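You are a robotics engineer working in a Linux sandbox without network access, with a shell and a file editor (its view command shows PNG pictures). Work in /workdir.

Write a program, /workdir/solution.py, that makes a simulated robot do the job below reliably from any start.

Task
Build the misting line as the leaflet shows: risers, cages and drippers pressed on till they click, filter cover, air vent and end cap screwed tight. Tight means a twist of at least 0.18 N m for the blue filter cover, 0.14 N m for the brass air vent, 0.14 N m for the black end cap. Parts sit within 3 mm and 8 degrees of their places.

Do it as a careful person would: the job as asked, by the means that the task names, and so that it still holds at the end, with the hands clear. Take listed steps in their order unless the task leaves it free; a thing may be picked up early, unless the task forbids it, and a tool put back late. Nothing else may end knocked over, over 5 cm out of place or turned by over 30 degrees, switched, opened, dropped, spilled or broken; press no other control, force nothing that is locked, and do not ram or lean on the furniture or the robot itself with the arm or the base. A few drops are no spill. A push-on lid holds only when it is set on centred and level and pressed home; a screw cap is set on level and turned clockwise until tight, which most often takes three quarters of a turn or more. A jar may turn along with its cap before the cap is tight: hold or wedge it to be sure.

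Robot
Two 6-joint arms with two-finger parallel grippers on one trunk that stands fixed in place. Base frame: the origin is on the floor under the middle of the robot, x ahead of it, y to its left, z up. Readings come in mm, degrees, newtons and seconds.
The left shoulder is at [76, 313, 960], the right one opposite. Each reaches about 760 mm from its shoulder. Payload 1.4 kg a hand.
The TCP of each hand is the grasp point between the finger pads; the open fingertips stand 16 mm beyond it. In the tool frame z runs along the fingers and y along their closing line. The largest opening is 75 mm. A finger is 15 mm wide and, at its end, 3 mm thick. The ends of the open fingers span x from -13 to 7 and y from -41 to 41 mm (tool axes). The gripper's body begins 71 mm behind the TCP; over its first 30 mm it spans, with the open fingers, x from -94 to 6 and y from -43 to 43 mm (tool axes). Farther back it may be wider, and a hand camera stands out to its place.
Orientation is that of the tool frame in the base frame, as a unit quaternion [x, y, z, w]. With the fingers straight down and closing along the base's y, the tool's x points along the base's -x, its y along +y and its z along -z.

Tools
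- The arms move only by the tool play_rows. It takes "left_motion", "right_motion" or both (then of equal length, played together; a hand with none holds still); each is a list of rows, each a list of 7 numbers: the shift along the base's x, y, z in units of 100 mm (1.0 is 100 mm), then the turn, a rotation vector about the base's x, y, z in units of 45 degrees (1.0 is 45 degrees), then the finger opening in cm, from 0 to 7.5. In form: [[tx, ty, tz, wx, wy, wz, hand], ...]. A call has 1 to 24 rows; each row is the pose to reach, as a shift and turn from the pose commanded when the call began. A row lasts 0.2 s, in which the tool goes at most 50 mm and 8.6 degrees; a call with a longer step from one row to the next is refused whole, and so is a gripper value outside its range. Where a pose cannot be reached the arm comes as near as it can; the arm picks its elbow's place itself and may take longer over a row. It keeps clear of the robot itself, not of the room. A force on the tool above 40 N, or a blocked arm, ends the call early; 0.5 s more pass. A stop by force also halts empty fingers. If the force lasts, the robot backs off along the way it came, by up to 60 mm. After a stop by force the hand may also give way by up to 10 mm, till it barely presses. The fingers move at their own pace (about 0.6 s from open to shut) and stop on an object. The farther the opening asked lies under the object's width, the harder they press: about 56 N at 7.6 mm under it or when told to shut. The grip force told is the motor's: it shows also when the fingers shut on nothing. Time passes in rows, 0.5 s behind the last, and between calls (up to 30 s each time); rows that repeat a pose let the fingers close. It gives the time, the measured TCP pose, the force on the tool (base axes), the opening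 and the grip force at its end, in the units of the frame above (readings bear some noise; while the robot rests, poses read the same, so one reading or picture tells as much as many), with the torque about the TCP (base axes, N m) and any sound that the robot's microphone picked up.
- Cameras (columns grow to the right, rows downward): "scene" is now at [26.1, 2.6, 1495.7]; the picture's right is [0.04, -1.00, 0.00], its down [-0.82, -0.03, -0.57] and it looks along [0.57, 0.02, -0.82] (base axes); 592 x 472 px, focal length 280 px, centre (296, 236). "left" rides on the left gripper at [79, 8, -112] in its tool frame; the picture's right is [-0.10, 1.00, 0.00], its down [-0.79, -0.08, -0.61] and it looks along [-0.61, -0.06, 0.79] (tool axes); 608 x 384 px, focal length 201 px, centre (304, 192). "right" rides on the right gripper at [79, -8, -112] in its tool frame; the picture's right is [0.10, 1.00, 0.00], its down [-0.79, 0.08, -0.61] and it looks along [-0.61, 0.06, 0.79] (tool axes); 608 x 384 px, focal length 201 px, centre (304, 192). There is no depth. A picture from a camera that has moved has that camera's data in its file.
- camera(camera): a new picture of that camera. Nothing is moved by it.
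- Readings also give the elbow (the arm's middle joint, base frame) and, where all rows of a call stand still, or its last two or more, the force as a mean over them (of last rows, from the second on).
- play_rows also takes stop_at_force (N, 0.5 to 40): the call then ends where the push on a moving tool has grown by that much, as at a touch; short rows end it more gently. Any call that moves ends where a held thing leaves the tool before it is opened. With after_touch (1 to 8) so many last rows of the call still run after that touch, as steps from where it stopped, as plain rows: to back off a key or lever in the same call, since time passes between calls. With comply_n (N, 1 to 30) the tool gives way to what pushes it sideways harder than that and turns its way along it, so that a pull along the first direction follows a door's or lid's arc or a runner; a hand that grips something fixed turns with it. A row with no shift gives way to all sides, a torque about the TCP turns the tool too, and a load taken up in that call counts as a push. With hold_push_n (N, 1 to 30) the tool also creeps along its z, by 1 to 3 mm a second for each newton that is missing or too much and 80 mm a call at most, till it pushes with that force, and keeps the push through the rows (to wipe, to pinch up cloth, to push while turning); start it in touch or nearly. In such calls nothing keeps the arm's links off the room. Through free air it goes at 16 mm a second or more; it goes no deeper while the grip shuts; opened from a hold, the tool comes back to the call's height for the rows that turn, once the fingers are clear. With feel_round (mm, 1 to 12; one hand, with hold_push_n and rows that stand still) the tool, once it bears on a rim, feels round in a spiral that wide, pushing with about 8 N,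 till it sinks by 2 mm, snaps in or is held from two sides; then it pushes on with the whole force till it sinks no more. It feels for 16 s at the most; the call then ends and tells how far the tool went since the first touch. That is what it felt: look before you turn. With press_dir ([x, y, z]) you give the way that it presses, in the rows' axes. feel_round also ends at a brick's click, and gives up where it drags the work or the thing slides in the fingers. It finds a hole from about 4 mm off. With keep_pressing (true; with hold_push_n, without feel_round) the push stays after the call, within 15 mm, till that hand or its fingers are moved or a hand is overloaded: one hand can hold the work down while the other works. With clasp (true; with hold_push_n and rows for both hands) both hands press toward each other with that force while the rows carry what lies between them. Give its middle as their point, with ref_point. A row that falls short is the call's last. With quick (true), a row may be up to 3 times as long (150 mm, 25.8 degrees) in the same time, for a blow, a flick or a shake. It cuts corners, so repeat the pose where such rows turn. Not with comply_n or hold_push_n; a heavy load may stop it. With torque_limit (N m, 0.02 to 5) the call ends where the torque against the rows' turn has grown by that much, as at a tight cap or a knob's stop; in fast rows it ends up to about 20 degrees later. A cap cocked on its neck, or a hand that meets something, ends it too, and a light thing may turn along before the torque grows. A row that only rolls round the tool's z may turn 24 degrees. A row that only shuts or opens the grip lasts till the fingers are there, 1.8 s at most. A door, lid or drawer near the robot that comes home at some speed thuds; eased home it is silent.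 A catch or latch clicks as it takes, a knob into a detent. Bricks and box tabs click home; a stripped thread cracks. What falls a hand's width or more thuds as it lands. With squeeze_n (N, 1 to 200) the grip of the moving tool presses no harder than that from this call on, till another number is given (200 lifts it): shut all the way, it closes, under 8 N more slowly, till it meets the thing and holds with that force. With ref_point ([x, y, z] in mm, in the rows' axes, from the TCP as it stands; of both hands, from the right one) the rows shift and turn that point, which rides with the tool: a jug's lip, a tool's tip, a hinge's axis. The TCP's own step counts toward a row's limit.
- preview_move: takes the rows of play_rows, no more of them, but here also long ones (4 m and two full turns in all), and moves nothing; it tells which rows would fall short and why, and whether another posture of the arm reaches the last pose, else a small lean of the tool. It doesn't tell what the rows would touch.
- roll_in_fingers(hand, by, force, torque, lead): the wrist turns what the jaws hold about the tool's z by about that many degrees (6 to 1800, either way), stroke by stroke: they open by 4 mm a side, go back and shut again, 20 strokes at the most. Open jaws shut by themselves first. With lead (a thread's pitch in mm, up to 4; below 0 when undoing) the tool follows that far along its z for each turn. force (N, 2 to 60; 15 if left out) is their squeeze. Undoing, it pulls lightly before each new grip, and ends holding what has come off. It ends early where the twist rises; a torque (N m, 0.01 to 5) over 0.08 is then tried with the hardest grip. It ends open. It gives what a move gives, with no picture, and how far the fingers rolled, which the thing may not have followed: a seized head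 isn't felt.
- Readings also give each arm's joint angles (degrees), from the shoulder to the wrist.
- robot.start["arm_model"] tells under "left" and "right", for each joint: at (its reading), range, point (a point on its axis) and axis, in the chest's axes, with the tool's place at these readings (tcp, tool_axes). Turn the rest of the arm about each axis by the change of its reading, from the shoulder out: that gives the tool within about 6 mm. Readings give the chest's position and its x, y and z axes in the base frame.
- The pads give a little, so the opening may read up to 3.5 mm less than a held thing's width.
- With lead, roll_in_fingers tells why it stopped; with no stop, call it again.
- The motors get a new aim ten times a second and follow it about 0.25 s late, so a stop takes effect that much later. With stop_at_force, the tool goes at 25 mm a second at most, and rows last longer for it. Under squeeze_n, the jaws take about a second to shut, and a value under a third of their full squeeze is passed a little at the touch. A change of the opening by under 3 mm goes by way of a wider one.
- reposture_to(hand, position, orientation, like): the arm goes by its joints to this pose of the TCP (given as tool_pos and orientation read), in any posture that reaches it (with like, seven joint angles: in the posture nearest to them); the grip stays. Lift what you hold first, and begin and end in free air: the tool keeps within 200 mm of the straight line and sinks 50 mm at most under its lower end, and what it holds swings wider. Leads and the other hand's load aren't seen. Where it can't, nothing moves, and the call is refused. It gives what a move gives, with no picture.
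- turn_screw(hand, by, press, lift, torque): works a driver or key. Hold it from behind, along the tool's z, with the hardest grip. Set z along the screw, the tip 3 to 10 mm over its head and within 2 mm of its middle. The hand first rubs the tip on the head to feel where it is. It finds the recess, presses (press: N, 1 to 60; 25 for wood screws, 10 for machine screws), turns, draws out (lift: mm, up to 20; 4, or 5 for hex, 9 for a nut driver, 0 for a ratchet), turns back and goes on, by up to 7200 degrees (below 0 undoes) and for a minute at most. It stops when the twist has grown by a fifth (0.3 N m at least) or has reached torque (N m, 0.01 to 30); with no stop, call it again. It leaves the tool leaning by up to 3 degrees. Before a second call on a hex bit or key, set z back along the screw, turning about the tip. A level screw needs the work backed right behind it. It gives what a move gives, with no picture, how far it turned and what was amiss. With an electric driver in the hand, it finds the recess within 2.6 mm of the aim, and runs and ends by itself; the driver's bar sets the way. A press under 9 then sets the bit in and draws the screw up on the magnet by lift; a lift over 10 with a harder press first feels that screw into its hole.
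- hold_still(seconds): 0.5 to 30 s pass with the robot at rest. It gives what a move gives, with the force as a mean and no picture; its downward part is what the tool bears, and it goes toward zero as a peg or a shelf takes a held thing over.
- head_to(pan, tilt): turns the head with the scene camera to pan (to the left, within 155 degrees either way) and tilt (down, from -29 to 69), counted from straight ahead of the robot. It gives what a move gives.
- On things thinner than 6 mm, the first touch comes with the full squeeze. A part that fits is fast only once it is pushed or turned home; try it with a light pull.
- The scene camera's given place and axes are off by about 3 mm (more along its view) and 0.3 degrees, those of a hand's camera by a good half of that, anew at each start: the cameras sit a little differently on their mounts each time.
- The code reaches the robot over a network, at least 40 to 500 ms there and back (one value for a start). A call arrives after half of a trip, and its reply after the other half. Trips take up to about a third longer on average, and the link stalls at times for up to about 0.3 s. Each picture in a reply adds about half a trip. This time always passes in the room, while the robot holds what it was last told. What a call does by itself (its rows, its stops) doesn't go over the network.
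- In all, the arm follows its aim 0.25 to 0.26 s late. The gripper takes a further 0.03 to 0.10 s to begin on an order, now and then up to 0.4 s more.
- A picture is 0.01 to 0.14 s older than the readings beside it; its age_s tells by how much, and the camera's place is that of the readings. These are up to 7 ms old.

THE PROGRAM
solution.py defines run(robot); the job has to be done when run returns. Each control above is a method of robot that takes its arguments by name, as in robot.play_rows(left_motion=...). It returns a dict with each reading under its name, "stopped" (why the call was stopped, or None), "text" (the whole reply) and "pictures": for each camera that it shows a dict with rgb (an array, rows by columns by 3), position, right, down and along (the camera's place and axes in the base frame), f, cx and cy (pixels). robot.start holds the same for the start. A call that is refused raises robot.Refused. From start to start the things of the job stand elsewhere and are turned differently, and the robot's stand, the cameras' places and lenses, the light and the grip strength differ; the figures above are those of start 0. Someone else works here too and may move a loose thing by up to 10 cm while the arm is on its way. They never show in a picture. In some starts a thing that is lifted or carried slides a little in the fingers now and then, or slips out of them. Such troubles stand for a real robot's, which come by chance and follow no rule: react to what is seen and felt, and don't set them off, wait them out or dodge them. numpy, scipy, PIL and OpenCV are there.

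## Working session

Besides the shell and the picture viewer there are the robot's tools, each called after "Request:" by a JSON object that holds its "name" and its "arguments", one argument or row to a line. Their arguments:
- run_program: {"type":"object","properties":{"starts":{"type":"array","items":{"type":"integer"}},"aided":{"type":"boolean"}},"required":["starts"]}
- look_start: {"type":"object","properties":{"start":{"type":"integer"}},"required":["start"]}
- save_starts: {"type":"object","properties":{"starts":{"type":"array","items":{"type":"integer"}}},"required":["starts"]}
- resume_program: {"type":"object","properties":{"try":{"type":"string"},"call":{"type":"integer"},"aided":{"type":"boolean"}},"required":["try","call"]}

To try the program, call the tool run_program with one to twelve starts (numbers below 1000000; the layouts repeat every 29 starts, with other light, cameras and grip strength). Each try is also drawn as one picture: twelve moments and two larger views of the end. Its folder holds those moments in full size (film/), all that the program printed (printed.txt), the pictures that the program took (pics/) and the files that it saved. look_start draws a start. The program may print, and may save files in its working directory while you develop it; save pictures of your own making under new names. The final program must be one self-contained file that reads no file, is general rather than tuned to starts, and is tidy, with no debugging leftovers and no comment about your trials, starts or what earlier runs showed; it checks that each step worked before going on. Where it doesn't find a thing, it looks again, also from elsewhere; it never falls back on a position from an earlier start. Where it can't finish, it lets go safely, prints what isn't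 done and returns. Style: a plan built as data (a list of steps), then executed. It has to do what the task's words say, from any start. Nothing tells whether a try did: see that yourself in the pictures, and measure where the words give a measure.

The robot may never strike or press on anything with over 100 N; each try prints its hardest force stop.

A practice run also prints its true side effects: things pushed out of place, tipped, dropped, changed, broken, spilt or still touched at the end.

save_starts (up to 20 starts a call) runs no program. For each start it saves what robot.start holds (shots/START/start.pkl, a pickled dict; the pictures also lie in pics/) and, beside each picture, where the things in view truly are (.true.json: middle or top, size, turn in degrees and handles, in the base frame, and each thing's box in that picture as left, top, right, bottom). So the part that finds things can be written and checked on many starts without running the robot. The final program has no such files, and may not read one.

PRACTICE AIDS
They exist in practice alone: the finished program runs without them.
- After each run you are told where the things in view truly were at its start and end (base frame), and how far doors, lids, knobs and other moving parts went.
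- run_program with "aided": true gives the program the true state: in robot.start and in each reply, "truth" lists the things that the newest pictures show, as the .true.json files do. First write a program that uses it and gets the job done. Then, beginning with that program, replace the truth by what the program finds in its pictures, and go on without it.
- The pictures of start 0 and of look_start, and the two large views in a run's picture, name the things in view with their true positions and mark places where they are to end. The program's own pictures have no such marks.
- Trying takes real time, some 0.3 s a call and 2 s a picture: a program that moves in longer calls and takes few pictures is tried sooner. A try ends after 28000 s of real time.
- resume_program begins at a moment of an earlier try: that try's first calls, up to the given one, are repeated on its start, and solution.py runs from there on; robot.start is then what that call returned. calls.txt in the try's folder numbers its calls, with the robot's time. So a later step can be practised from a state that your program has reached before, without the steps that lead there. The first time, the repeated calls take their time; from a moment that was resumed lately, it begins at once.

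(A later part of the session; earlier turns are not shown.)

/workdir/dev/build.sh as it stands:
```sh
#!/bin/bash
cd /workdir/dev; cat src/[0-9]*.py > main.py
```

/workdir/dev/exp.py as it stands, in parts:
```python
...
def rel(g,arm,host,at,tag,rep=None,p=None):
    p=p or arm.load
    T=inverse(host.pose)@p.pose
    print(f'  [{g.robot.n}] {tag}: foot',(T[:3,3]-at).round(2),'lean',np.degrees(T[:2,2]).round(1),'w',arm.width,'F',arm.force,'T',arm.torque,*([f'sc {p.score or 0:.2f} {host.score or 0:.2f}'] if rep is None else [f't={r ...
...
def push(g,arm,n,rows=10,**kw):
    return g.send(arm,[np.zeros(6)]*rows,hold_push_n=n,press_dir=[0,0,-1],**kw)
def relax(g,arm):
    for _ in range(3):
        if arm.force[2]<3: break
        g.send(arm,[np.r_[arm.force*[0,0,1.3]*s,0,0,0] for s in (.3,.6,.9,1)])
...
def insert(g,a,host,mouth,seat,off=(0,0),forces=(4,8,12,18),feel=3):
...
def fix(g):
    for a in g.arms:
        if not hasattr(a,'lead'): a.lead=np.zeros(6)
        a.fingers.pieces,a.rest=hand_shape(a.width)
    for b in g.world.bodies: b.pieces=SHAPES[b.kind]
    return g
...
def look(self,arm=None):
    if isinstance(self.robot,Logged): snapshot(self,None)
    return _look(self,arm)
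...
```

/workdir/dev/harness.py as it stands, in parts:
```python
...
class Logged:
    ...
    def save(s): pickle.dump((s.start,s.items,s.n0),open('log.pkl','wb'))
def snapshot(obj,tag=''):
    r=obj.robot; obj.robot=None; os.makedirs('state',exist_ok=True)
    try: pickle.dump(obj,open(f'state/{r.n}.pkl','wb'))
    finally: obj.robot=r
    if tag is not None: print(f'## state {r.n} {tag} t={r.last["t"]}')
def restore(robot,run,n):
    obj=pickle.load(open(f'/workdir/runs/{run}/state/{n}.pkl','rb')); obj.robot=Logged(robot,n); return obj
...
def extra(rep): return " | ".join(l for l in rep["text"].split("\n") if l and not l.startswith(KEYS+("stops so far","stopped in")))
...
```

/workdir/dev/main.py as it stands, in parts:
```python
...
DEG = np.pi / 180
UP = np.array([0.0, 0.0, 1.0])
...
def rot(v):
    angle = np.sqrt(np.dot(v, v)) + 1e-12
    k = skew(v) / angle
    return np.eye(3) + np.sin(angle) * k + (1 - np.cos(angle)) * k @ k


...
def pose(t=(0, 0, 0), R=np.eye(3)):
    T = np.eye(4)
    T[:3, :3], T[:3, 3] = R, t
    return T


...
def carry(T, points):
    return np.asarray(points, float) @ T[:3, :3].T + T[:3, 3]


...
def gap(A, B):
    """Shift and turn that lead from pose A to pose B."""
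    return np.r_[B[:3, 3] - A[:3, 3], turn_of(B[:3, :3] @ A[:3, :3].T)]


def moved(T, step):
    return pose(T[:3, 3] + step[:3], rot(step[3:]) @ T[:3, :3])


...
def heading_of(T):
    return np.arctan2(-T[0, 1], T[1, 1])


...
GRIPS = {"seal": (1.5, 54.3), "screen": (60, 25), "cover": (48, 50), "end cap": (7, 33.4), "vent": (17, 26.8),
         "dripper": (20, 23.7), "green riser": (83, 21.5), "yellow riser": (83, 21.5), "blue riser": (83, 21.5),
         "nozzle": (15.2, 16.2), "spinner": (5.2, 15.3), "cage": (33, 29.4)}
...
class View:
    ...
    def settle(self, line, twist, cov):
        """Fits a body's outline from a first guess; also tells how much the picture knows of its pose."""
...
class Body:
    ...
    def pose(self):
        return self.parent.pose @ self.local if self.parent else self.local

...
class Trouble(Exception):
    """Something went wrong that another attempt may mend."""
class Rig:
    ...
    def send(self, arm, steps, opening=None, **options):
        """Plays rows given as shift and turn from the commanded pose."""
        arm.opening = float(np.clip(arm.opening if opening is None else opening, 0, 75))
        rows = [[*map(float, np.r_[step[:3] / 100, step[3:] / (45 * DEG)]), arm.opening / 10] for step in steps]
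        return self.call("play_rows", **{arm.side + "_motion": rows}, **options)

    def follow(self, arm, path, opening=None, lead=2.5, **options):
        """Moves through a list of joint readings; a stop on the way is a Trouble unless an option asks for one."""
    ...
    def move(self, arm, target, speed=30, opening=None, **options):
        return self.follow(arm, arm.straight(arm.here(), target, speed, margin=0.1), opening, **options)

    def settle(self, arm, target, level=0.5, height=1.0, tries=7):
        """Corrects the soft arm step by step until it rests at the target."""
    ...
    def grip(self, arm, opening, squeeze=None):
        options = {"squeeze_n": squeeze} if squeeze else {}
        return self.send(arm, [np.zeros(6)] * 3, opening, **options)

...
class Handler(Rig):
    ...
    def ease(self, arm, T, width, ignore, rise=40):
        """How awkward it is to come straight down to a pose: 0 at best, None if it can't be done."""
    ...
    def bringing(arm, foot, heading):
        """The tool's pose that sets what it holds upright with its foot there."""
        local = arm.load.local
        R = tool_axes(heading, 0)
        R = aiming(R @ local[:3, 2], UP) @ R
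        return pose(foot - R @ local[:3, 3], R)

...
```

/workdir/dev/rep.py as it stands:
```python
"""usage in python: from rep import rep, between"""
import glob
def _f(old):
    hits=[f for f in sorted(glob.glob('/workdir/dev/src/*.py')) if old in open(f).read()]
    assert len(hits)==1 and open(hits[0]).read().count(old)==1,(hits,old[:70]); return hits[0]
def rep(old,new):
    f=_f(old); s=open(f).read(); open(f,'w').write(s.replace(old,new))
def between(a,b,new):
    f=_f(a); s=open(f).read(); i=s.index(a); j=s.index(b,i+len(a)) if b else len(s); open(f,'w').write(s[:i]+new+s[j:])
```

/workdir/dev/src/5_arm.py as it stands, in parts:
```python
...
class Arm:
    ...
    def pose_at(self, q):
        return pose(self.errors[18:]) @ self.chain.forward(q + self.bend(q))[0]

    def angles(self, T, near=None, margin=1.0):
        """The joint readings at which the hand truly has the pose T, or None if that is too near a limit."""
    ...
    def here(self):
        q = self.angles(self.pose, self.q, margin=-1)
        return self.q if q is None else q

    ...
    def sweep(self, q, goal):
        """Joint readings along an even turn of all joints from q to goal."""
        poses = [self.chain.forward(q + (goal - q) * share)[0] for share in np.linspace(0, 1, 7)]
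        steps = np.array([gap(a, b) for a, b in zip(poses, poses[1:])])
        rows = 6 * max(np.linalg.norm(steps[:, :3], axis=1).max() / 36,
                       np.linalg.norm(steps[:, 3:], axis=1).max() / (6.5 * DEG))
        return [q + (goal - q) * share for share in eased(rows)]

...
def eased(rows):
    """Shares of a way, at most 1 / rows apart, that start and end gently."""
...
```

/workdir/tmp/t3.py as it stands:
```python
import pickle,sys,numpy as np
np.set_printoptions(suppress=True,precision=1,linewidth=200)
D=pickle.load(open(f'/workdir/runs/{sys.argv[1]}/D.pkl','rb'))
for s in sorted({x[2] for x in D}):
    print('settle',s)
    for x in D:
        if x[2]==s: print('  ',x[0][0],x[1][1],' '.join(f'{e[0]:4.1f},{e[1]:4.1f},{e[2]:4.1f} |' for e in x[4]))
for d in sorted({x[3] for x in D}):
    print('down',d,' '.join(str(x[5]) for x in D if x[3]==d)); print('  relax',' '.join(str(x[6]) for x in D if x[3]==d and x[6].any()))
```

```bash
cd /workdir; python3 tmp/t3.py 016_start6
```

```text
settle 0
   r -30 -0.3, 1.4,-0.7 | -0.0, 0.8, 1.8 |  0.0, 0.4, 1.7 |  0.2, 0.4, 4.6 |  0.5, 0.4, 2.1 | -1.5, 0.3,-6.1 |  0.5, 1.4, 0.5 |
   r -30 -0.2,-0.1,-1.3 | -0.1,-1.0,-0.2 |  0.6, 0.3, 0.9 | -1.1, 0.2,-7.4 |  0.3, 0.4,-0.1 |  0.3,-0.1,-0.5 |
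   r -30 -1.4,-1.1,-4.7 |  0.9,-0.0, 1.3 | -0.8,-1.1,-0.7 |  0.7, 0.3, 3.5 |  0.3, 0.7, 0.9 | -1.9,-1.1,-4.7 |  2.5,-0.6, 5.8 |
   r -30  0.7,-0.5, 0.3 | -0.0, 0.1,-1.7 |  0.2, 0.1,-1.3 |
   r -30 -0.2,-0.8,-4.1 | -1.1,-1.0,-2.3 |  0.9,-0.1, 1.2 |  0.7, 0.2, 1.2 |  0.4,-0.2, 0.8 |  0.3, 0.3, 0.7 |
   r -30  1.4, 0.5, 3.1 | -0.4, 0.5, 2.5 | -1.3, 0.6, 1.6 |  1.3, 0.9, 5.0 |  0.8,-1.7, 3.2 | -0.6, 0.3,-3.2 | -1.3, 0.1,-2.9 |
   l 100 -1.8, 0.2,-3.1 |  1.5,-0.0, 4.3 | -0.3, 0.6,-0.7 | -0.4, 1.1,-0.9 | -0.5, 0.1,-1.0 |  0.5,-0.1, 1.8 |  0.4,-0.3, 1.4 |
   l 100  0.2, 0.9,-3.9 |  0.1, 0.7,-0.9 |  0.1, 0.7,-0.9 | -0.2, 0.4, 0.3 |
   l 100 -0.1,-0.3,-6.1 |  0.6,-0.7,-2.0 |  0.0,-0.1,-4.1 | -1.0,-0.5,-4.4 | -0.9, 0.0,-1.7 |  1.1,-0.6, 2.7 | -0.2, 1.5, 0.1 |
   l 100 -1.6, 0.3,-8.5 |  1.3,-0.4, 1.2 |  1.2,-0.5, 1.4 | -1.6, 0.1,-1.2 | -1.0,-0.2, 0.5 |  0.3, 0.3, 1.3 |
   l 100 -0.4,-0.0, 0.2 |  0.7, 0.5, 1.8 |  0.7, 0.2, 1.9 | -0.9, 0.4,-0.0 | -0.8, 0.2, 0.8 |  0.7, 0.1, 2.9 |  0.8,-0.1, 3.1 |
   l 100 -0.1,-1.6,-4.3 | -0.6,-0.6,-3.0 | -0.3,-0.5,-2.5 |  1.1, 0.1,-1.9 |  0.7,-0.1,-1.6 | -1.5, 0.9,-0.7 | -0.6,-0.9,-0.1 |
   l 230 -0.9,-0.1,-3.5 | -0.9, 1.3,-2.3 | -0.8,-1.0,-1.9 |  0.5,-0.7,-0.2 |  0.8,-0.4, 0.2 | -0.3,-0.2, 1.3 |
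   l 230 -0.8, 0.2,-4.7 | -2.1, 0.8,-3.1 |  0.5, 0.8, 0.6 |  0.5, 0.6, 0.8 | -0.0, 0.2, 0.6 |
   l 230  0.2,-0.4,-2.9 | -0.2,-0.9, 1.0 | -0.2,-0.9, 0.5 | -0.3,-0.5, 0.6 |  0.1, 0.5, 1.2 | -0.4,-0.5, 0.3 |  0.3,-0.6, 0.8 |
   l 230 -0.4,-0.2,-5.9 | -0.0,-0.3,-1.7 |  0.2,-1.7, 1.7 |  0.2, 0.6, 1.5 | -0.4, 0.6, 0.5 |  0.6, 0.6, 3.5 |  1.0, 0.1, 3.7 |
   l 230 -1.2, 0.5,-6.2 |  0.8, 0.5, 2.7 | -0.2,-0.9, 1.8 | -0.1,-0.5, 1.9 |  0.5,-0.2, 3.8 |  1.5, 0.2, 4.4 | -0.4, 1.6,-0.5 |
   l 230 -0.1, 0.0,-2.2 |  0.4, 0.2,-1.3 |  0.3,-0.2,-1.4 |
settle 1
   r -30  1.7,-0.0, 6.3 | -1.0, 0.4, 0.7 | -1.0, 0.6, 0.3 |  0.9, 0.3, 4.4 |  1.0, 0.4, 4.5 | -0.7, 1.0,-0.6 |  0.3,-0.2, 2.3 |
   r -30 -0.1, 1.4, 3.4 | -0.0, 0.9, 2.8 | -0.2, 0.6, 1.9 | -0.5, 0.2, 1.9 | -0.1,-0.3, 1.9 |  0.1,-0.1, 0.7 |
   r -30  0.4, 0.6,-0.1 |  1.0, 0.5, 1.6 |  0.2, 0.5,-0.4 |  0.2, 0.5,-0.5 |  0.1, 0.4, 2.7 | -1.0,-0.4,-0.6 | -0.8, 0.4,-0.6 |
   r -30 -0.3, 1.0, 1.5 |  0.1, 0.4, 2.0 |  0.2, 0.4, 2.1 | -0.3,-0.1,-0.3 |
   r -30  0.7, 1.1, 4.0 |  0.3, 0.6, 2.2 |  0.1, 0.4, 1.2 |
   r -30 -0.2, 0.3,-4.0 |  0.8,-0.4, 0.9 |  0.4,-0.2,-1.1 |
   l 100  0.0, 0.5,-4.3 |  0.3, 0.6,-2.4 |  0.5, 0.4,-0.6 |  0.5, 0.0,-0.6 |  0.3, 0.2,-0.0 |
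   l 100 -0.8, 0.3,-8.2 |  0.3, 0.5,-2.9 |  0.2, 0.3,-1.4 |
   l 100 -1.4,-0.2,-7.6 | -0.5,-0.9,-3.0 |  0.3,-0.1,-0.9 |
   l 100 -1.9, 0.8,-8.3 |  0.4,-0.8,-1.6 |  0.7, 0.1,-0.4 |  0.7, 0.1,-0.3 |  0.6, 0.1,-0.3 |  0.1, 0.5,-0.9 |  0.4, 0.4,-1.1 |
   l 100  0.6, 0.5,-4.5 | -0.4,-0.2,-2.9 | -0.5,-0.6,-3.1 |  0.2, 0.1,-1.3 |
   l 100  0.1,-0.0,-1.5 |  0.3,-0.1,-0.6 |  0.3,-0.1,-0.6 |
   l 230 -0.7, 0.6,-4.3 | -0.6,-0.5,-2.2 | -0.6,-0.4,-1.7 |  0.9,-0.5, 0.8 |  0.9,-0.3, 0.9 | -1.3, 0.2, 0.9 | -0.8,-0.0, 1.2 |
   l 230 -1.3,-0.3,-7.5 | -0.9,-0.8,-5.5 |  0.6,-0.5,-0.6 |  0.5,-0.5,-0.6 | -0.7,-0.3,-0.3 | -0.8,-0.2,-0.3 |  0.2, 0.4, 1.3 |
   l 230 -0.3, 0.1,-3.0 |  0.7, 0.9,-0.7 |  0.7, 0.7,-0.8 |  0.6, 0.6,-0.8 | -0.7,-0.2,-0.1 | -0.2, 0.1, 0.4 |
   l 230 -0.5,-0.4,-3.4 | -0.2,-0.5,-2.4 | -0.0, 0.3,-1.0 |
   l 230 -0.6,-0.5,-6.0 | -0.5, 0.1,-5.7 |  0.2, 0.2,-1.6 |  0.4,-0.1,-1.1 |
   l 230 -0.2,-0.6,-4.5 |  0.1,-0.7,-0.6 | -0.7,-0.4, 0.4 | -0.7,-0.4, 0.4 | -0.4,-0.3, 1.1 |  0.2,-0.3, 1.6 |  1.2, 0.1, 3.0 |
settle 2
   r -30  0.3,-0.5, 2.8 |  0.5,-1.2, 3.6 |  0.6,-0.9, 3.2 |  0.5,-0.2, 1.6 |  0.5,-0.2, 1.6 | -0.5,-0.2,-1.1 | -0.5,-0.2,-1.1 |
   r -30  0.1,-0.1,-2.8 | -0.3,-0.2,-2.8 | -0.1, 0.2,-0.8 |
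   r -30  1.1, 0.2,-0.4 |  1.0,-1.2, 0.3 | -0.4,-0.0,-4.2 | -0.6,-0.2,-4.5 | -0.1, 0.1,-1.5 |
   r -30 -2.0, 0.6,-7.7 | -0.4, 0.4,-1.1 | -0.3, 0.4,-0.8 | -0.3, 0.2,-0.8 |
   r -30  0.8, 1.4, 3.1 |  0.1, 0.5, 0.7 |  0.2,-0.4, 0.4 |
   r -30 -0.9, 0.6,-5.8 | -0.8,-0.3,-3.5 | -0.6, 0.5,-1.4 |  1.3,-0.2, 5.0 |  1.3, 0.2, 3.2 | -0.5,-1.3,-2.9 | -0.5, 0.6,-1.3 |
   l 100 -0.8, 1.0,-6.7 |  0.1, 0.6,-2.5 |  0.0, 0.4,-2.0 | -0.2, 0.5,-2.5 |  0.7,-0.3, 0.2 |  0.6, 0.5,-0.5 |  0.1, 0.6,-1.5 |
   l 100  0.0, 0.3,-3.6 |  0.0, 0.5,-3.5 | -0.2, 0.6,-1.4 | -0.2, 0.6,-1.6 | -0.6,-1.2,-0.9 | -0.8, 0.9,-1.2 | -0.3,-0.8, 0.5 |
   l 100 -0.3,-1.1,-4.3 | -0.6,-0.6,-4.4 |  0.0,-0.1,-1.7 |  0.0,-0.1,-1.7 |  0.3, 1.1,-0.9 |  1.1,-1.4, 1.4 |  0.8, 1.1, 1.2 |
   l 100 -0.4, 1.1,-4.8 |  0.7,-0.9,-1.6 |  0.6,-1.2,-1.7 | -0.2, 0.6,-2.5 | -0.2, 0.7,-2.5 | -0.3,-0.1,-1.6 | -0.3,-0.1,-1.4 |
   l 100 -1.0, 1.1,-5.5 | -0.0, 1.0,-1.7 | -0.1, 0.8,-0.8 | -0.1, 0.6,-0.8 | -0.0, 0.6,-0.7 |  0.2, 0.1, 0.0 |
   l 100 -1.5, 0.3,-7.9 |  0.5,-0.1,-2.3 |  0.0, 0.2,-2.3 |  0.1, 0.2,-2.3 |  1.0,-0.0, 0.7 |  0.7, 0.0, 1.0 |  0.6,-0.0, 0.9 |
   l 230 -1.3,-0.1,-4.1 | -0.1,-0.2,-0.8 | -0.0,-0.1,-0.9 |
   l 230 -1.2,-0.1,-7.4 | -1.0, 0.4,-4.8 |  0.1,-0.4,-1.8 |  0.3,-0.4,-1.1 |  0.6, 0.0,-0.4 |  0.6, 0.0,-0.4 | -0.5, 0.1,-0.2 |
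   l 230 -1.0,-1.3,-3.0 | -1.3,-0.9,-3.7 | -1.1,-0.7,-2.5 |  0.8,-0.6, 1.3 |  0.8, 0.2, 1.6 | -0.1, 0.3, 0.1 |
   l 230 -0.0,-0.4,-4.7 |  0.0, 0.0,-3.9 | -0.1,-0.2,-3.7 | -0.8, 1.0,-1.4 | -0.8, 0.6,-1.1 |  0.5, 0.3, 0.6 |  0.5, 0.1, 0.8 |
   l 230 -0.6, 0.5,-5.3 | -0.7, 0.7,-3.6 | -0.8, 0.4,-3.2 |  0.5, 0.3,-0.6 |  0.8,-0.4, 0.8 |  0.8,-0.4, 0.7 | -0.0, 0.5, 1.5 |
   l 230 -0.4, 1.1,-4.7 | -0.2, 0.9,-3.9 | -0.0, 0.4,-2.9 |  0.1, 0.4,-2.3 | -0.1, 0.0,-2.4 | -0.3, 0.0,-1.5 |
down 0 [-0.6  0.9 -2.9] [0.5 0.4 0.5] [-0.3 -0.7 -1.1] [ 0.6 -0.3  0.5] [ 0.2  0.2 -0.4] [-1.  -0.2 -4.2] [ 0.1 -0.   0.3] [ 0.6 -0.3  0.3] [ 0.2  1.7 -0.6] [ 0.1 -0.  -0.2] [0.7 0.1 0.1] [ 0.1 -1.6 -1.6] [-0.2  0.1 -1.3] [-0.  -0.1 -0.4] [-0.1 -0.  -0.9] [-0.1  0.1  0. ] [ 0.4  0.4 -1.3] [ 0.1  0.1 -0.3]
  relax [-0.5  0.2 -1.7] [-0.3  0.  -0.8] [0.3 0.4 0.8] [-1.1  0.1 -2.4] [-0.8  0.  -1.2] [-0.5  0.2 -1.8] [0.  0.  0.4] [-0.2  0.  -0.7] [-0.1  0.2 -0.4] [-0.1  0.5  0.2] [0.  0.  0.2] [-0.1  0.9 -0.6] [ 0.  -0.1  0.8] [-0.9 -0.2  0.3] [0.2 0.2 0.5] [-0.3  0.1 -0.4] [-0.2  0.3  1. ] [0.1 0.2 0.4]
down 1 [ 0.4  0.1 -0.3] [ 0.2 -0.6 -0.7] [ 0.   0.5 -3.6] [0.6 0.5 0.7] [ 0.6  0.4 -1.5] [-0.9 -0.5 -4.7] [ 0.1  0.4 -3.1] [ 0.3  0.3 -1.6] [-0.3 -0.6 -3.4] [ 1.  -0.1 -0. ] [-0.2  0.2 -4.9] [ 0.4 -0.1 -2. ] [-0.1  0.2 -3.6] [-0.6  0.1 -2.7] [ 0.5 -0.2 -1.6] [ 1.  -0.2 -0.6] [ 0.8  0.  -1.6] [ 1.3  0.4 -0.6]
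  relax 
down 2 [ 1.5 -1.3  0.6] [-0.4  0.7 -6.5] [-0.8 -0.1 -9. ] [-0.3 -0.4 -6.5] [ 1.1  0.4 -0.1] [-0.1 -0.2 -3.1] [-0.2  1.1 -4.5] [-0.3 -0.4 -5. ] [ 0.7  1.  -3.8] [-0.6  0.2 -4.4] [ 0.3 -0.1 -4.7] [ 1.3  0.2 -1.2] [-1.2 -0.7 -3.8] [ 0.1  0.9 -4.2] [ 0.8  0.7 -1. ] [ 1.2  0.4 -3.9] [-0.3  0.3 -2.7] [ 0.4  0.5 -4.9]
  relax 
```

```bash
cd /workdir/dev; python3 - <<'E'
from rep import rep, between
between('''    def straight(self, q, target''','''    def sweep(''','''    def along(self, q, poses, margin=0.1):
        """Joint readings from q on through a list of poses, or None."""
        path = [q]
        for T in poses:
            path.append(self.angles(T, path[-1], margin))
            if path[-1] is None:
                return None
        return path[1:]

    def straight(self, q, target, speed=30, margin=0.3):
        start = self.pose_at(q)
        step = gap(start, target)
        rows = max(np.linalg.norm(step[:3]) / speed, np.linalg.norm(step[3:]) / (6.5 * DEG))
        return self.along(q, [moved(start, share * step) for share in eased(rows)], margin)

''')
rep('''    if rows < 0.3:
        return [1.0]
    steps = np.array([0.5] + [1] * int(rows) + [0.6, 0.25])''','''    steps = np.array([0.5] + [1] * max(int(rows), 1) + [0.6, 0.25])''')
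rep("error * [0.85, 0.85, 0.7, 0.7, 0.7, 0.7]), 10, lead=0)","error * [0.65, 0.65, 0.5, 0.4, 0.4, 0.4]), 10, lead=0)")
rep('''def tool_axes(''','''def swung(T, point, angle):
    """The pose turned about the plumb line through a point."""
    return pose(point, rot(UP * angle)) @ pose(-point) @ T


def tool_axes(''')
E
./build.sh
cat > ../solution.py <<'E'
import sys; sys.path.insert(0,'/workdir/dev')
from exp import *
def run(robot):
    g=fix(restore(robot,'015_start6',442)); r=g.robot; w=g.world; M=w.line; a=g.arms[0]; p=a.load; seat=[0,0,59]
    try:
        g.heading=heading_of(a.pose); tgt=lambda h: g.bringing(a,carry(M.pose,[0,0,h]),g.heading)
        g.move(a,tgt(80),8); g.look(a); g.settle(a,tgt(75)); rel(g,a,M,seat,'over')
        rel(g,a,M,seat,'push',push(g,a,3,10)); g.relax(a); g.look(a); rel(g,a,M,seat,'seen'); snapshot(g,'cover on')
        axis=carry(M.pose,seat); T0=a.pose
        ok=[d for d in range(-120,121,10) if g.ease(a,swung(T0,axis,d*DEG),60,[p],10) is not None]; print(ok)
        lo,hi=max(ok[0]+10,-50),min(ok[-1]-10,50); h0=heading_of(T0); total=0
        for stroke in range(8):
            while (heading_of(a.pose)-h0)/DEG>lo+5:
                h=heading_of(a.pose)
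                rep=g.follow(a,a.along(a.here(),[swung(a.pose,axis,-d*DEG) for d in (2,4.5,7,9,10)]),lead=0,**(dict(hold_push_n=3,press_dir=[0,0,-1]) if stroke==0 else dict(torque_limit=1.0)))
                total+=(h-heading_of(a.pose))/DEG
                rel(g,a,M,seat,f'turn {total:.0f}',rep)
                if abs(a.torque[2])>.5 or rep['stopped']: snapshot(g,'tight'); raise Trouble('tight')
            g.relax(a); local=p.local; T=a.pose; g.grip(a,60)
            d=h0+hi*DEG-heading_of(T); g.follow(a,a.along(a.here(),[swung(T,axis,d*s) for s in eased(d/DEG/6)]))
            g.settle(a,swung(T,axis,d),.7,1.5); g.grip(a,0); rel(g,a,M,seat,'regrip',r.last)
    except Exception: traceback.print_exc(file=sys.stdout)
    r.save()
E
```

```text
(no output)
```

Request:
{"name": "resume_program", "arguments": {
  "try": "015_start6",
  "call": 442
}}

```text
start 6: the program ran to its end; ended at 900 s after 125 calls; force stops 0; side effects: mist bowl is still touched; picture: runs/017_start6/film.png
truly, at the start (base frame, mm): orange nozzle middle [490.0, -109.0, 768.0], turned -71.0 degrees; white spinner middle [445.0, 76.0, 745.0], turned -121.0 degrees; orange nozzle middle [504.0, -149.0, 768.0], turned -71.0 degrees; white spinner middle [405.0, 146.0, 745.0], turned -112.0 degrees; orange nozzle middle [517.0, -190.0, 768.0], turned -71.0 degrees; white spinner middle [463.0, 28.0, 745.0], turned -55.0 degrees; filter screen middle [525.0, 232.0, 775.0], turned -82.0 degrees; rubber seal middle [421.0, 232.0, 758.0], turned -93.0 degrees; green riser middle [537.0, 71.0, 790.0], turned -84.0 degrees; grey cage middle [430.0, -251.0, 761.0], turned -85.0 degrees; yellow riser middle [528.0, 160.0, 790.0], turned -84.0 degrees; grey cage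 middle [590.0, -237.0, 761.0], turned -92.0 degrees; blue riser middle [533.0, 116.0, 790.0], turned -84.0 degrees; grey cage middle [660.0, -304.0, 761.0], turned -71.0 degrees; red dripper middle [542.0, 26.0, 764.0], turned -84.0 degrees; red dripper middle [546.0, -19.0, 764.0], turned -84.0 degrees
truly, at the end (base frame, mm): orange nozzle middle [489.0, -107.0, 768.0], turned -72.0 degrees; white spinner middle [627.0, 99.0, 892.0], turned -110.0 degrees; orange nozzle middle [503.0, -148.0, 768.0], turned -72.0 degrees; white spinner middle [405.0, 146.0, 745.0], turned -112.0 degrees; orange nozzle middle [626.0, 99.0, 881.0], turned -41.0 degrees; white spinner middle [463.0, 28.0, 745.0], turned -55.0 degrees; rubber seal middle [626.0, 230.0, 797.0], turned -90.0 degrees; green riser middle [625.0, 100.0, 833.0], turned -69.0 degrees; grey cage middle [632.0, 100.0, 894.0], turned -52.0 degrees; yellow riser middle [625.0, 40.0, 833.0], turned -96.0 degrees; grey cage middle [590.0, -237.0, 761.0], turned -92.0 degrees; blue riser middle [669.0, 20.0, 759.0], turned 133.0 degrees; grey cage middle [660.0, -304.0, 761.0], turned -71.0 degrees; red dripper middle [625.0, -115.0, 807.0], turned -156.0 degrees; red dripper middle [625.0, -73.0, 807.0], turned -93.0 degrees; blue filter cover middle [625.0, 230.0, 841.0], turned -151.0 degrees
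] w 48.6 F [-2.1 -0.3  1.2] T [-0.2  -0.36  0.05] t=849.0 None 
  [540] turn 574: foot [-4.01 11.86 -2.96] lean [ 2.1 -3.1] w 48.6 F [ 0.8 -0.6  2. ] T [-0.16  0.24  0.01] t=850.7 None 
  [541] turn 583: foot [-1.74 12.37 -3.17] lean [ 1.6 -3.3] w 48.6 F [-0.2  0.2  1.4] T [-0.11  0.03  0.02] t=852.5 None 
  [542] turn 594: foot [-0.1  12.95 -3.42] lean [ 1.1 -3.4] w 48.6 F [-0.7 -0.1  3.2] T [-0.1   0.05  0.03] t=854.2 None 
  [543] turn 604: foot [ 2.72 12.33 -3.36] lean [ 0.5 -3.7] w 48.6 F [ 3.2 -0.9 -2.4] T [-0.13  0.28 -0.01] t=855.9 None 
  [544] turn 614: foot [ 4.65 11.86 -3.85] lean [-0.1 -3.5] w 48.6 F [-1.5  0.7 -0.4] T [-0.11 -0.18  0.06] t=857.6 None 
  [545] turn 624: foot [ 6.3  10.98 -3.92] lean [-0.7 -3.6] w 48.6 F [ 0.2  0.  -1.7] T [-0.08  0.24  0.01] t=859.4 None 
  [546] turn 633: foot [ 8.55  9.75 -3.88] lean [-1.3 -3.5] w 48.6 F [-1.  -0.4 -0.9] T [-0.15  0.07  0.01] t=861.1 None 
  [547] turn 644: foot [ 9.33  8.01 -4.35] lean [-1.8 -3.1] w 48.6 F [-3.5 -0.4 -0.4] T [-0.16  0.13  0.08] t=862.9 None 
  [552] regrip: foot [-8.65  8.25 -4.79] lean [ 3.  -1.2] w 48.6 F [1.1 0.5 1.5] T [-0.14  0.17 -0.02] t=872.7 None 
  [553] turn 653: foot [-8.98 10.26 -4.81] lean [ 3.1 -2. ] w 48.6 F [-0.1 -0.1  1.4] T [-0.24  0.    0.01] t=874.4 None 
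  [554] turn 663: foot [-8.11 12.37 -4.07] lean [ 2.7 -2.7] w 48.6 F [ 3.3 -0.1  2. ] T [-0.16  0.26  0.05] t=876.2 None 
  [555] turn 673: foot [-5.82 12.98 -5.03] lean [ 2.3 -2.9] w 48.6 F [-2.2  0.6  0.6] T [-0.11  0.11  0.05] t=878.0 None 
  [556] turn 683: foot [-1.12 13.57 -4.99] lean [ 1.8 -3.4] w 48.6 F [-2.5  0.7  0.5] T [-0.26  0.08  0.07] t=879.8 None 
  [557] turn 693: foot [ 1.15 13.84 -4.67] lean [ 1.2 -3.7] w 48.6 F [-0.2  0.6  1.7] T [-0.17  0.22  0.06] t=881.5 None 
  [558] turn 703: foot [ 2.98 13.95 -5.  ] lean [ 0.5 -4.1] w 48.6 F [-1.1  0.2  0.3] T [-0.26  0.12  0.03] t=883.3 None 
  [559] turn 713: foot [ 5.21 13.57 -4.72] lean [-0.3 -4.4] w 48.6 F [ 1.7  0.  -1.9] T [-0.27  0.22  0.02] t=885.0 None 
  [560] turn 723: foot [ 8.27 12.26 -5.1 ] lean [-1.  -4.1] w 48.6 F [ 1.   0.8 -0.8] T [-0.25  0.    0.05] t=886.7 None 
  [561] turn 732: foot [10.28 10.98 -5.08] lean [-1.6 -4. ] w 48.6 F [ 2.2 -0.2  0.1] T [-0.37  0.29  0.03] t=888.5 None 
  [562] turn 743: foot [12.14  9.14 -5.27] lean [-2.4 -3.7] w 48.6 F [ 1.4 -0.2 -0.5] T [-0.37  0.41  0.03] t=890.2 None 
  [567] regrip: foot [-10.96  10.14  -6.43] lean [ 3.6 -1.8] w 48.3 F [ 2.5 -0.4  0.7] T [ 0.17  0.28 -0.03] t=900.3 None
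```

```bash
cd /workdir; cat runs/017_start6/printed.txt | cut -c1-330 | head -c -1400
```

```text
  [447] over: foot [ 0.19 -0.11 16.51] lean [-0.2  0. ] w 48.6 F [-0.5 -0.9 -0.4] T [-0.01  0.01  0.  ] sc 0.45 0.51
  [448] push: foot [-0.24  0.17  6.91] lean [ 0.  -0.1] w 48.6 F [-1.   0.3  3.8] T [-0.05  0.22 -0.01] t=684.7 None 
  [450] seen: foot [0.21 0.09 7.14] lean [ 0.  -0.2] w 48.6 F [-0.6  0.1  0.1] T [-0.05  0.    0.03] sc 0.48 0.56
## state 450 cover on t=685.6
[-60, -50, -40, -30, -20, -10, 0, 10, 20, 30, 40, 50, 60]
  [451] turn 9: foot [-0.2   0.58  6.39] lean [-0.2 -0.6] w 48.6 F [-1.2  0.3  1.5] T [0.   0.33 0.04] t=688.2 None 
  [452] turn 20: foot [0.31 0.51 6.23] lean [-0.3 -0.6] w 48.6 F [-2.4  1.8  2.3] T [-0.01  0.01  0.03] t=689.9 None 
  [453] turn 30: foot [1.41 0.35 5.57] lean [-0.4 -0.5] w 48.6 F [-5.   0.5  3. ] T [-0.1  -0.1   0.03] t=691.6 None 
  [454] turn 40: foot [0.18 0.41 5.48] lean [-0.5 -0.5] w 48.6 F [-5.2  0.   1.7] T [0.01 0.03 0.09] t=693.5 None 
  [455] turn 50: foot [1.82 0.15 4.97] lean [-0.7 -0.5] w 48.6 F [-5.5  0.1  1.8] T [0.   0.03 0.03] t=695.2 None 
  [460] regrip: foot [-0.81  1.62  4.96] lean [ 0.4 -0.7] w 48.9 F [ 1.3 -0.7  1. ] T [0.04 0.21 0.05] t=705.3 None 
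  [461] turn 59: foot [-1.31  2.33  5.08] lean [ 0.5 -0.8] w 48.9 F [0.4 0.5 2.2] T [-0.28 -0.04  0.04] t=707.0 None 
  [462] turn 69: foot [-1.32  2.89  5.04] lean [ 0.4 -0.9] w 48.9 F [-1.2  0.2  0.1] T [-0.19 -0.34  0.  ] t=708.7 None 
  [463] turn 79: foot [-0.11  2.96  4.96] lean [ 0.4 -1.1] w 48.9 F [0.1 0.7 2. ] T [-0.25  0.18  0.07] t=710.4 None 
  [464] turn 89: foot [0.83 3.02 5.2 ] lean [ 0.2 -1.3] w 48.9 F [ 1.7 -0.8  1.3] T [-0.15  0.26  0.03] t=712.2 None 
  [465] turn 99: foot [0.83 3.19 5.  ] lean [ 0.  -1.2] w 48.9 F [ 0.4 -0.9  1.4] T [-0.18  0.08  0.02] t=713.9 None 
  [466] turn 109: foot [1.63 3.4  4.66] lean [-0.2 -1.5] w 48.9 F [ 0.2 -0.5 -1.4] T [-0.23 -0.04  0.02] t=715.7 None 
  [467] turn 119: foot [1.23 3.57 4.28] lean [-0.4 -1.5] w 48.9 F [-5.5  1.  -0.2] T [-0.26 -0.43  0.06] t=717.5 None 
  [468] turn 128: foot [1.6  3.08 4.94] lean [-0.6 -1.6] w 48.9 F [ 3.8  0.  -0.7] T [-0.18  0.31  0.13] t=719.3 None 
  [469] turn 139: foot [3.7  2.47 4.19] lean [-0.8 -1.4] w 48.9 F [ 0.7  0.  -1.9] T [-0.35  0.18  0.03] t=721.0 None 
  [470] turn 149: foot [4.1  1.7  4.28] lean [-1.  -1.1] w 48.9 F [ 1.7  1.1 -1.7] T [-0.28  0.29 -0.03] t=722.7 None 
  [476] regrip: foot [-1.95  2.83  3.74] lean [ 1.  -0.9] w 48.6 F [-0.7  0.1  1.1] T [-0.13  0.1  -0.03] t=734.3 None 
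  [477] turn 158: foot [-2.47  3.46  4.02] lean [ 0.9 -1. ] w 48.6 F [-0.1 -0.6  1.2] T [-0.34 -0.04  0.03] t=736.0 None 
  [478] turn 168: foot [-1.65  4.11  3.37] lean [ 0.8 -1.3] w 48.6 F [-1.8  1.4  1.3] T [-0.27  0.08  0.08] t=737.8 None 
  [479] turn 178: foot [-1.14  4.62  3.39] lean [ 0.6 -1.4] w 48.6 F [-1.4  0.8  1.3] T [-0.24 -0.33  0.03] t=739.5 None 
  [480] turn 188: foot [0.12 5.02 3.56] lean [ 0.3 -1.8] w 48.6 F [1.4 0.6 1.2] T [-0.2   0.24  0.05] t=741.2 None 
  [481] turn 198: foot [-0.35  5.27  3.99] lean [ 0.  -1.8] w 48.6 F [1.9 0.3 1.3] T [-0.14  0.    0.09] t=743.0 None 
  [482] turn 208: foot [0.81 5.18 3.54] lean [-0.3 -2. ] w 48.6 F [2.8 0.2 0.1] T [-0.1   0.49  0.02] t=744.7 None 
  [483] turn 218: foot [3.43 4.69 3.38] lean [-0.7 -2. ] w 48.6 F [ 1.4  0.7 -1.7] T [-0.39  0.27  0.02] t=746.4 None 
  [484] turn 227: foot [3.76 4.49 3.29] lean [-1. -2.] w 48.6 F [ 1.7 -0.4 -3.3] T [-0.41  0.21  0.04] t=748.1 None 
  [485] turn 238: foot [4.18 3.54 2.98] lean [-1.3 -1.7] w 48.6 F [ 0.1  0.  -1.2] T [-0.35  0.23  0.02] t=749.9 None 
  [486] turn 247: foot [4.38 3.06 2.95] lean [-1.5 -1.4] w 48.6 F [ 2.5 -0.9 -1.7] T [-0.25  0.52  0.06] t=751.6 None 
  [491] regrip: foot [-4.59  4.84  0.38] lean [ 1.5 -1.6] w 48.3 F [ 1.2  0.7 -0.6] T [0.1  0.09 0.02] t=762.1 None 
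  [492] turn 257: foot [-3.74  5.64  0.27] lean [ 1.3 -1.8] w 48.3 F [-1.3  0.2  0.5] T [-0.18  0.13  0.02] t=763.9 None 
  [493] turn 266: foot [-3.6   6.37  0.5 ] lean [ 1.1 -2.1] w 48.3 F [ 0.3 -0.2  0.2] T [-0.05  0.09  0.05] t=765.6 None 
  [494] turn 276: foot [-1.67  6.78  0.4 ] lean [ 0.8 -2.2] w 48.3 F [ 0.4 -0.3  0.7] T [-0.25 -0.15  0.03] t=767.3 None 
  [495] turn 286: foot [-0.61  7.45  0.67] lean [ 0.4 -2.7] w 48.3 F [-1.2  0.2  0.1] T [-0.16 -0.04  0.05] t=769.1 None 
  [496] turn 297: foot [0.88 7.59 0.71] lean [-0.  -2.8] w 48.3 F [ 2.3 -0.8  0.7] T [-0.15  0.4   0.06] t=770.8 None 
  [497] turn 306: foot [2.34 7.33 0.4 ] lean [-0.5 -3.1] w 48.3 F [ 4.4 -0.3 -3.1] T [-0.19  0.43  0.05] t=772.5 None 
  [498] turn 317: foot [3.52 7.16 0.17] lean [-0.9 -2.8] w 48.3 F [-1.1  0.4 -2.5] T [-0.35 -0.33  0.06] t=774.3 None 
  [499] turn 326: foot [4.95 6.37 0.27] lean [-1.3 -2.6] w 48.3 F [ 2.3  0.7 -3.4] T [-0.64  0.06  0.05] t=776.0 None 
  [500] turn 336: foot [ 5.47  5.46 -0.11] lean [-1.7 -2.5] w 48.3 F [ 1.6 -0.4 -1.1] T [-0.32  0.3   0.  ] t=777.7 None 
  [501] turn 347: foot [ 6.88  4.25 -0.56] lean [-2.1 -2. ] w 48.3 F [-1.8  0.6 -2.8] T [-0.5   0.02  0.07] t=779.5 None 
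  [507] regrip: foot [-5.4   5.97 -0.39] lean [ 2.1 -1.5] w 48.9 F [ 0.2  0.2 -0.4] T [-0.03 -0.01  0.01] t=791.0 None 
  [508] turn 356: foot [-4.9   7.13 -0.08] lean [ 2.  -2.1] w 48.9 F [0.9 0.3 1.1] T [-0.22  0.2   0.03] t=792.8 None 
  [509] turn 365: foot [-3.97  8.07 -0.04] lean [ 1.7 -2.3] w 48.9 F [-0.1  0.   1. ] T [-0.08 -0.22  0.08] t=794.5 None 
  [510] turn 375: foot [-2.8   9.   -0.81] lean [ 1.2 -2.6] w 48.9 F [-3.5 -0.4  3.8] T [-0.3  -0.34  0.03] t=796.2 None 
  [511] turn 386: foot [-0.73  9.04 -0.63] lean [ 0.7 -2.8] w 48.9 F [0.7 0.2 1.8] T [-0.1   0.06  0.05] t=797.9 None 
  [512] turn 395: foot [ 1.22  9.22 -0.52] lean [ 0.3 -2.9] w 48.9 F [-0.6  0.4  1. ] T [-0.21  0.05  0.06] t=799.7 None 
  [513] turn 405: foot [ 1.6   9.2  -0.97] lean [-0.2 -3.1] w 48.9 F [-3.7  0.2  0.7] T [-0.23 -0.28  0.07] t=801.4 None 
  [514] turn 415: foot [ 4.29  8.6  -0.59] lean [-0.8 -3.3] w 48.9 F [ 0.9  0.1 -0.3] T [-0.23  0.42  0.03] t=803.2 None 
  [515] turn 425: foot [ 5.71  7.79 -0.67] lean [-1.3 -3.1] w 48.9 F [ 1.5 -0.3  0.4] T [-0.23  0.39  0.02] t=804.9 None 
  [516] turn 436: foot [ 7.54  6.64 -1.3 ] lean [-1.7 -2.7] w 48.9 F [-1.7  1.   0. ] T [-0.32 -0.07  0.03] t=806.6 None 
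  [517] turn 446: foot [ 8.26  5.41 -1.35] lean [-2.  -2.4] w 48.9 F [ 1.2  0.9 -0.7] T [-0.35  0.19  0.02] t=808.4 None 
  [521] regrip: foot [-6.62  6.69 -2.59] lean [ 2.5 -1.3] w 48.3 F [-1.8  0.  -0.3] T [-0.13 -0.14  0.  ] t=816.9 None 
  [522] turn 455: foot [-6.61  8.6  -2.23] lean [ 2.4 -2.2] w 48.3 F [-0.6  0.3  2.9] T [-0.29  0.07  0.01] t=818.6 None 
  [523] turn 465: foot [-5.18  9.53 -2.33] lean [ 2.  -2.5] w 48.3 F [-1.2 -0.1  2. ] T [-0.27 -0.07  0.06] t=820.4 None 
  [524] turn 475: foot [-3.77 10.48 -2.1 ] lean [ 1.5 -2.9] w 48.3 F [ 1.5 -0.4  0.4] T [-0.13  0.01  0.06] t=822.1 None 
  [525] turn 485: foot [-1.79 10.91 -2.71] lean [ 1. -3.] w 48.3 F [-3.9  0.5  2.8] T [-0.15 -0.28  0.08] t=823.8 None 
  [526] turn 495: foot [ 0.17 11.09 -2.3 ] lean [ 0.5 -3.2] w 48.3 F [2.1 1.1 0.5] T [-0.07  0.18  0.04] t=825.5 None 
  [527] turn 505: foot [ 3.37 10.52 -2.44] lean [ 0.  -3.3] w 48.3 F [ 0.1  0.7 -1.2] T [-0.25 -0.14  0.03] t=827.3 None 
  [528] turn 515: foot [ 5.08 10.08 -2.57] lean [-0.7 -3.5] w 48.3 F [-0.2  0.  -0.5] T [-0.23  0.06  0.03] t=829.0 None 
  [529] turn 525: foot [ 6.97  9.03 -2.81] lean [-1.2 -3.3] w 48.3 F [-0.2 -0.4 -0.2] T [-0.3  -0.18  0.04] t=830.7 None 
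  [530] turn 535: foot [ 7.36  8.11 -3.1 ] lean [-1.6 -3. ] w 48.3 F [ 0.5 -0.3 -0.3] T [-0.14  0.35  0.07] t=832.4 None 
  [531] turn 545: foot [ 9.05  6.95 -3.23] lean [-2.1 -2.7] w 48.3 F [-0.3  0.2  0.3] T [-0.23  0.17 -0.04] t=834.2 None 
  [537] regrip: foot [-8.77  7.89 -3.32] lean [ 3.1 -1.4] w 48.6 F [0.7 0.  0.9] T [-0.02  0.12  0.01] t=845.5 None 
  [538] turn 553: foot [-8.27  9.64 -3.22] lean [ 3. -2.] w 48.6 F [-1.2 -0.3  0.2] T [-0.31 -0.11  0.04] t=847.3 None 
  [539] turn 563: foot [-6.6 11.2 -3.2] lean [ 2.6 -2.5] w 48.6 F [-2.1 -0.3  1.2] T [-0.2  -0.36  0.05] t=849.0 None 
  [540] turn 574: foot [-4.01 11.86 -2.96] lean [ 2.1 -3.1] w 48.6 F [ 0.8 -0.6  2. ] T [-0.16  0.24  0.01] t=850.7 None 
  [541] turn 583: foot [-1.74 12.37 -3.17] lean [ 1.6 -3.3] w 48.6 F [-0.2  0.2  1.4] T [-0.11  0.03  0.02] t=852.5 None 
  [542] turn 594: foot [-0.1  12.95 -3.42] lean [ 1.1 -3.4] w 48.6 F [-0.7 -0.1  3.2] T [-0.1   0.05  0.03] t=854.2 None 
  [543] turn 604: foot [ 2.72 12.33 -3.36] lean [ 0.5 -3.7] w 48.6 F [ 3.2 -0.9 -2.4] T [-0.13  0.28 -0.01] t=855.9 None 
  [544] turn 614: foot [ 4.65 11.86 -3.85] lean [-0.1 -3.5] w 48.6 F [-1.5  0.7 -0.4] T [-0.11 -0.18  0.06] t=857.6 None 
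  [545] turn 624: foot [ 6.3  10.98 -3.92] lean [-0.7 -3.6] w 48.6 F [ 0.2  0.  -1.7] T [-0.08  0.24  0.01] t=859.4 None 
  [546] turn 633: foot [ 8.55  9.75 -3.88] lean [-1.3 -3.5] w 48.6 F [-1.  -0.4 -0.9] T [-0.15  0.07  0.01] t=861.1 None 
  [547] turn 644: foot [ 9.33  8.01 -4.35] lean [-1.8 -3.1] w 48.6 F [-3.5 -0.4 -0.4] T [-0.16  0.13  0.08] t=862.9 None 
  [552] regrip: foot [-8.65  8.25 -4.79] lean [ 3.  -1.2] w 
```

```bash
cd /workdir; cat >> dev/exp.py <<'E'
def screwtest(g,a,M,x,strokes=16,speed=5,top=2.2):
    r=g.robot; p=a.load; seat=[x,0,50]; axis=carry(M.pose,seat); wd=GRIPS[p.kind][1]
    z=p.pose[2,3]; h0=heading_of(a.pose); base=lambda: g.bringing(a,np.r_[axis[:2],z],h0); T0=base()
    ok=[d for d in range(-120,121,5) if g.ease(a,swung(T0,axis,d*DEG),wd+8,[p],8) is not None]; print(ok)
    lo=hi=0
    while lo-5 in ok and lo>-60: lo-=5
    while hi+5 in ok and hi<60: hi+=5
    total=0; d0=0
    for stroke in range(strokes):
        h=heading_of(a.pose); T0=base()
        path=a.along(a.here(),[swung(T0,axis,(d0+(lo-d0)*s)*DEG) for s in eased((d0-lo)/speed)])
        rep=g.follow(a,path,lead=0,torque_limit=.25,**(dict(hold_push_n=3,press_dir=[0,0,-1]) if stroke==0 else {}))
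        t=(h-heading_of(a.pose))/DEG; total+=t; z-=t/180; rel(g,a,M,seat,f'turn {total:.0f}',rep)
        if rep['stopped']:
            snapshot(g,'tight')
            for k in range(25):
                h=heading_of(a.pose); T=a.pose; st=gap(T,swung(T,axis,-2*DEG)); rep=g.send(a,[st*.5,st,st,st,st]); total+=(h-heading_of(a.pose))/DEG
                print(f'   +{2*k+2} total {total:.1f} T',a.torque,'F',a.force,rep['stopped'],extra(rep))
                if abs(a.torque[2])>top or 'heard' in rep['text']: break
            return
        g.relax(a); g.grip(a,wd+8); T0=base(); d0=hi
        g.follow(a,a.along(a.here(),[swung(T0,axis,(lo+(hi-lo)*s)*DEG) for s in eased((hi-lo)/7)]))
        g.settle(a,swung(T0,axis,hi*DEG),1,2); e=gap(swung(T0,axis,hi*DEG),a.pose)[:3]; g.grip(a,0); print('      regrip',e,a.width)
E
cat > solution.py <<'E'
import sys; sys.path.insert(0,'/workdir/dev')
from exp import *
def run(robot):
    g=fix(restore(robot,'017_start6',450)); r=g.robot; w=g.world; M=w.line; a=g.arms[0]
    try: screwtest(g,a,M,0)
    except Exception: traceback.print_exc(file=sys.stdout)
    r.save()
E
```

```text
(no output)
```

Request:
{"name": "resume_program", "arguments": {
  "try": "017_start6",
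  "call": 450
}}

```text
start 6: the program ran to its end; ended at 894 s after 88 calls; force stops 0; side effects: mist bowl is still touched; picture: runs/018_start6/film.png
truly, at the start (base frame, mm): orange nozzle middle [490.0, -109.0, 768.0], turned -71.0 degrees; white spinner middle [445.0, 76.0, 745.0], turned -121.0 degrees; orange nozzle middle [504.0, -149.0, 768.0], turned -71.0 degrees; white spinner middle [405.0, 146.0, 745.0], turned -112.0 degrees; orange nozzle middle [517.0, -190.0, 768.0], turned -71.0 degrees; white spinner middle [463.0, 28.0, 745.0], turned -55.0 degrees; filter screen middle [525.0, 232.0, 775.0], turned -82.0 degrees; rubber seal middle [421.0, 232.0, 758.0], turned -93.0 degrees; green riser middle [537.0, 71.0, 790.0], turned -84.0 degrees; grey cage middle [430.0, -251.0, 761.0], turned -85.0 degrees; yellow riser middle [528.0, 160.0, 790.0], turned -84.0 degrees; grey cage middle [590.0, -237.0, 761.0], turned -92.0 degrees; blue riser middle [533.0, 116.0, 790.0], turned -84.0 degrees; grey cage middle [660.0, -304.0, 761.0], turned -71.0 degrees; red dripper middle [542.0, 26.0, 764.0], turned -84.0 degrees; red dripper middle [546.0, -19.0, 764.0], turned -84.0 degrees
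truly, at the end (base frame, mm): orange nozzle middle [489.0, -107.0, 768.0], turned -72.0 degrees; white spinner middle [627.0, 99.0, 892.0], turned -110.0 degrees; orange nozzle middle [503.0, -148.0, 768.0], turned -72.0 degrees; white spinner middle [405.0, 146.0, 745.0], turned -112.0 degrees; orange nozzle middle [626.0, 99.0, 881.0], turned -41.0 degrees; white spinner middle [463.0, 28.0, 745.0], turned -55.0 degrees; rubber seal middle [626.0, 230.0, 797.0], turned -90.0 degrees; green riser middle [625.0, 100.0, 833.0], turned -69.0 degrees; grey cage middle [632.0, 100.0, 894.0], turned -52.0 degrees; yellow riser middle [625.0, 40.0, 833.0], turned -96.0 degrees; grey cage middle [590.0, -237.0, 761.0], turned -92.0 degrees; blue riser middle [669.0, 20.0, 759.0], turned 133.0 degrees; grey cage middle [660.0, -304.0, 761.0], turned -71.0 degrees; red dripper middle [625.0, -115.0, 807.0], turned -156.0 degrees; red dripper middle [625.0, -73.0, 807.0], turned -93.0 degrees; blue filter cover middle [625.0, 230.0, 839.0], turned -151.0 degrees
n 661: foot [ 1.62  0.66 11.51] lean [-0.5 -0.4] w 48.9 F [-4.2 -1.6 -2.1] T [-0.26 -0.02  0.04] t=776.9 None 
      regrip [-0.59  0.13 -1.1 ] 48.6
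  [492] turn 781: foot [0.89 0.11 9.45] lean [-0.2  0. ] w 48.6 F [-5.4 -0.8 -2. ] T [-0.38 -0.18  0.06] t=796.3 None 
      regrip [-0.19 -0.97 -1.45] 48.9
  [500] turn 902: foot [0.52 0.21 8.95] lean [-0.1 -0.3] w 48.9 F [-5.7 -0.6 -2.2] T [-0.36 -0.29  0.06] t=816.2 None 
      regrip [ 0.13 -0.45 -0.65] 48.9
  [507] turn 1023: foot [1.25 0.21 8.67] lean [-0.2 -0.2] w 48.9 F [ 0.2 -0.7 -3.2] T [-0.47  0.1   0.  ] t=836.2 None 
      regrip [ 0.31 -0.38 -0.88] 48.6
  [513] turn 1088: foot [ 0.45  1.25 10.24] lean [ 0.1 -0. ] w 48.6 F [-2.2  0.9  1.5] T [ 0.12 -0.23 -0.13] t=850.4 stopped in row 16 (left hand): the torque grew by the amount asked; the commanded pose is now the measured one 
## state 513 tight t=850.4
   +2 total 1088.4 T [-0.02  0.11  0.08] F [ 1.6 -1.2 -0.7] None 
   +4 total 1089.2 T [0.06 0.21 0.22] F [ 1.2 -0.2 -0.9] None 
   +6 total 1090.8 T [ 0.07 -0.01  0.34] F [-1.2 -1.2 -0.3] None 
   +8 total 1092.5 T [0.16 0.05 0.43] F [ 0.  -0.9  0.4] None 
   +10 total 1094.3 T [ 0.16 -0.13  0.51] F [-1.7 -2.6 -0.5] None 
   +12 total 1095.9 T [ 0.16 -0.14  0.62] F [-3.1 -2.3  0.2] None 
   +14 total 1097.0 T [ 0.39 -0.13  0.82] F [-2.  -1.8  0.1] None 
   +16 total 1098.4 T [ 0.41 -0.09  0.96] F [-1.8 -4.2 -0.7] None 
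   +18 total 1100.4 T [ 0.49 -0.25  1.12] F [-2.2 -2.9  0.2] None 
   +20 total 1101.7 T [ 0.57 -0.1   1.27] F [-0.7 -3.9  0.1] None 
   +22 total 1102.9 T [0.6  0.08 1.4 ] F [-1.5 -5.1 -0.7] None 
   +24 total 1104.3 T [0.7  0.26 1.48] F [ 0.9 -5.1 -0.9] None 
   +26 total 1106.2 T [0.78 0.18 1.54] F [-0.3 -5.9 -0.1] None 
   +28 total 1109.0 T [0.67 0.17 1.37] F [-0.6 -4.3  0.9] None 
   +30 total 1111.4 T [0.64 0.18 1.21] F [-0.6 -3.7  0.1] None 
   +32 total 1113.9 T [0.64 0.3  1.13] F [ 1.  -4.6 -0.9] None 
   +34 total 1115.1 T [0.81 0.11 1.47] F [-1.3 -5.4  1.2] None 
   +36 total 1119.6 T [0.47 0.   0.77] F [-0.8 -3.1  0.1] None 
   +38 total 1121.6 T [0.67 0.03 0.94] F [-0.5 -3.7  0.2] None 
   +40 total 1123.1 T [ 0.5  -0.01  1.08] F [ 0.3 -3.8  0.1] None 
   +42 total 1124.9 T [0.55 0.12 1.04] F [ 0.3 -4.8  1.1] None 
   +44 total 1126.5 T [0.63 0.11 1.23] F [-0.5 -5.6 -1.7] None 
   +46 total 1127.9 T [0.7  0.15 1.41] F [-1.5 -5.3 -1.4] None 
   +48 total 1129.6 T [0.71 0.21 1.54] F [-0.5 -5.1 -0.2] None 
   +50 total 1132.5 T [0.61 0.22 1.15] F [ 0.2 -5.3 -0.5] None
```

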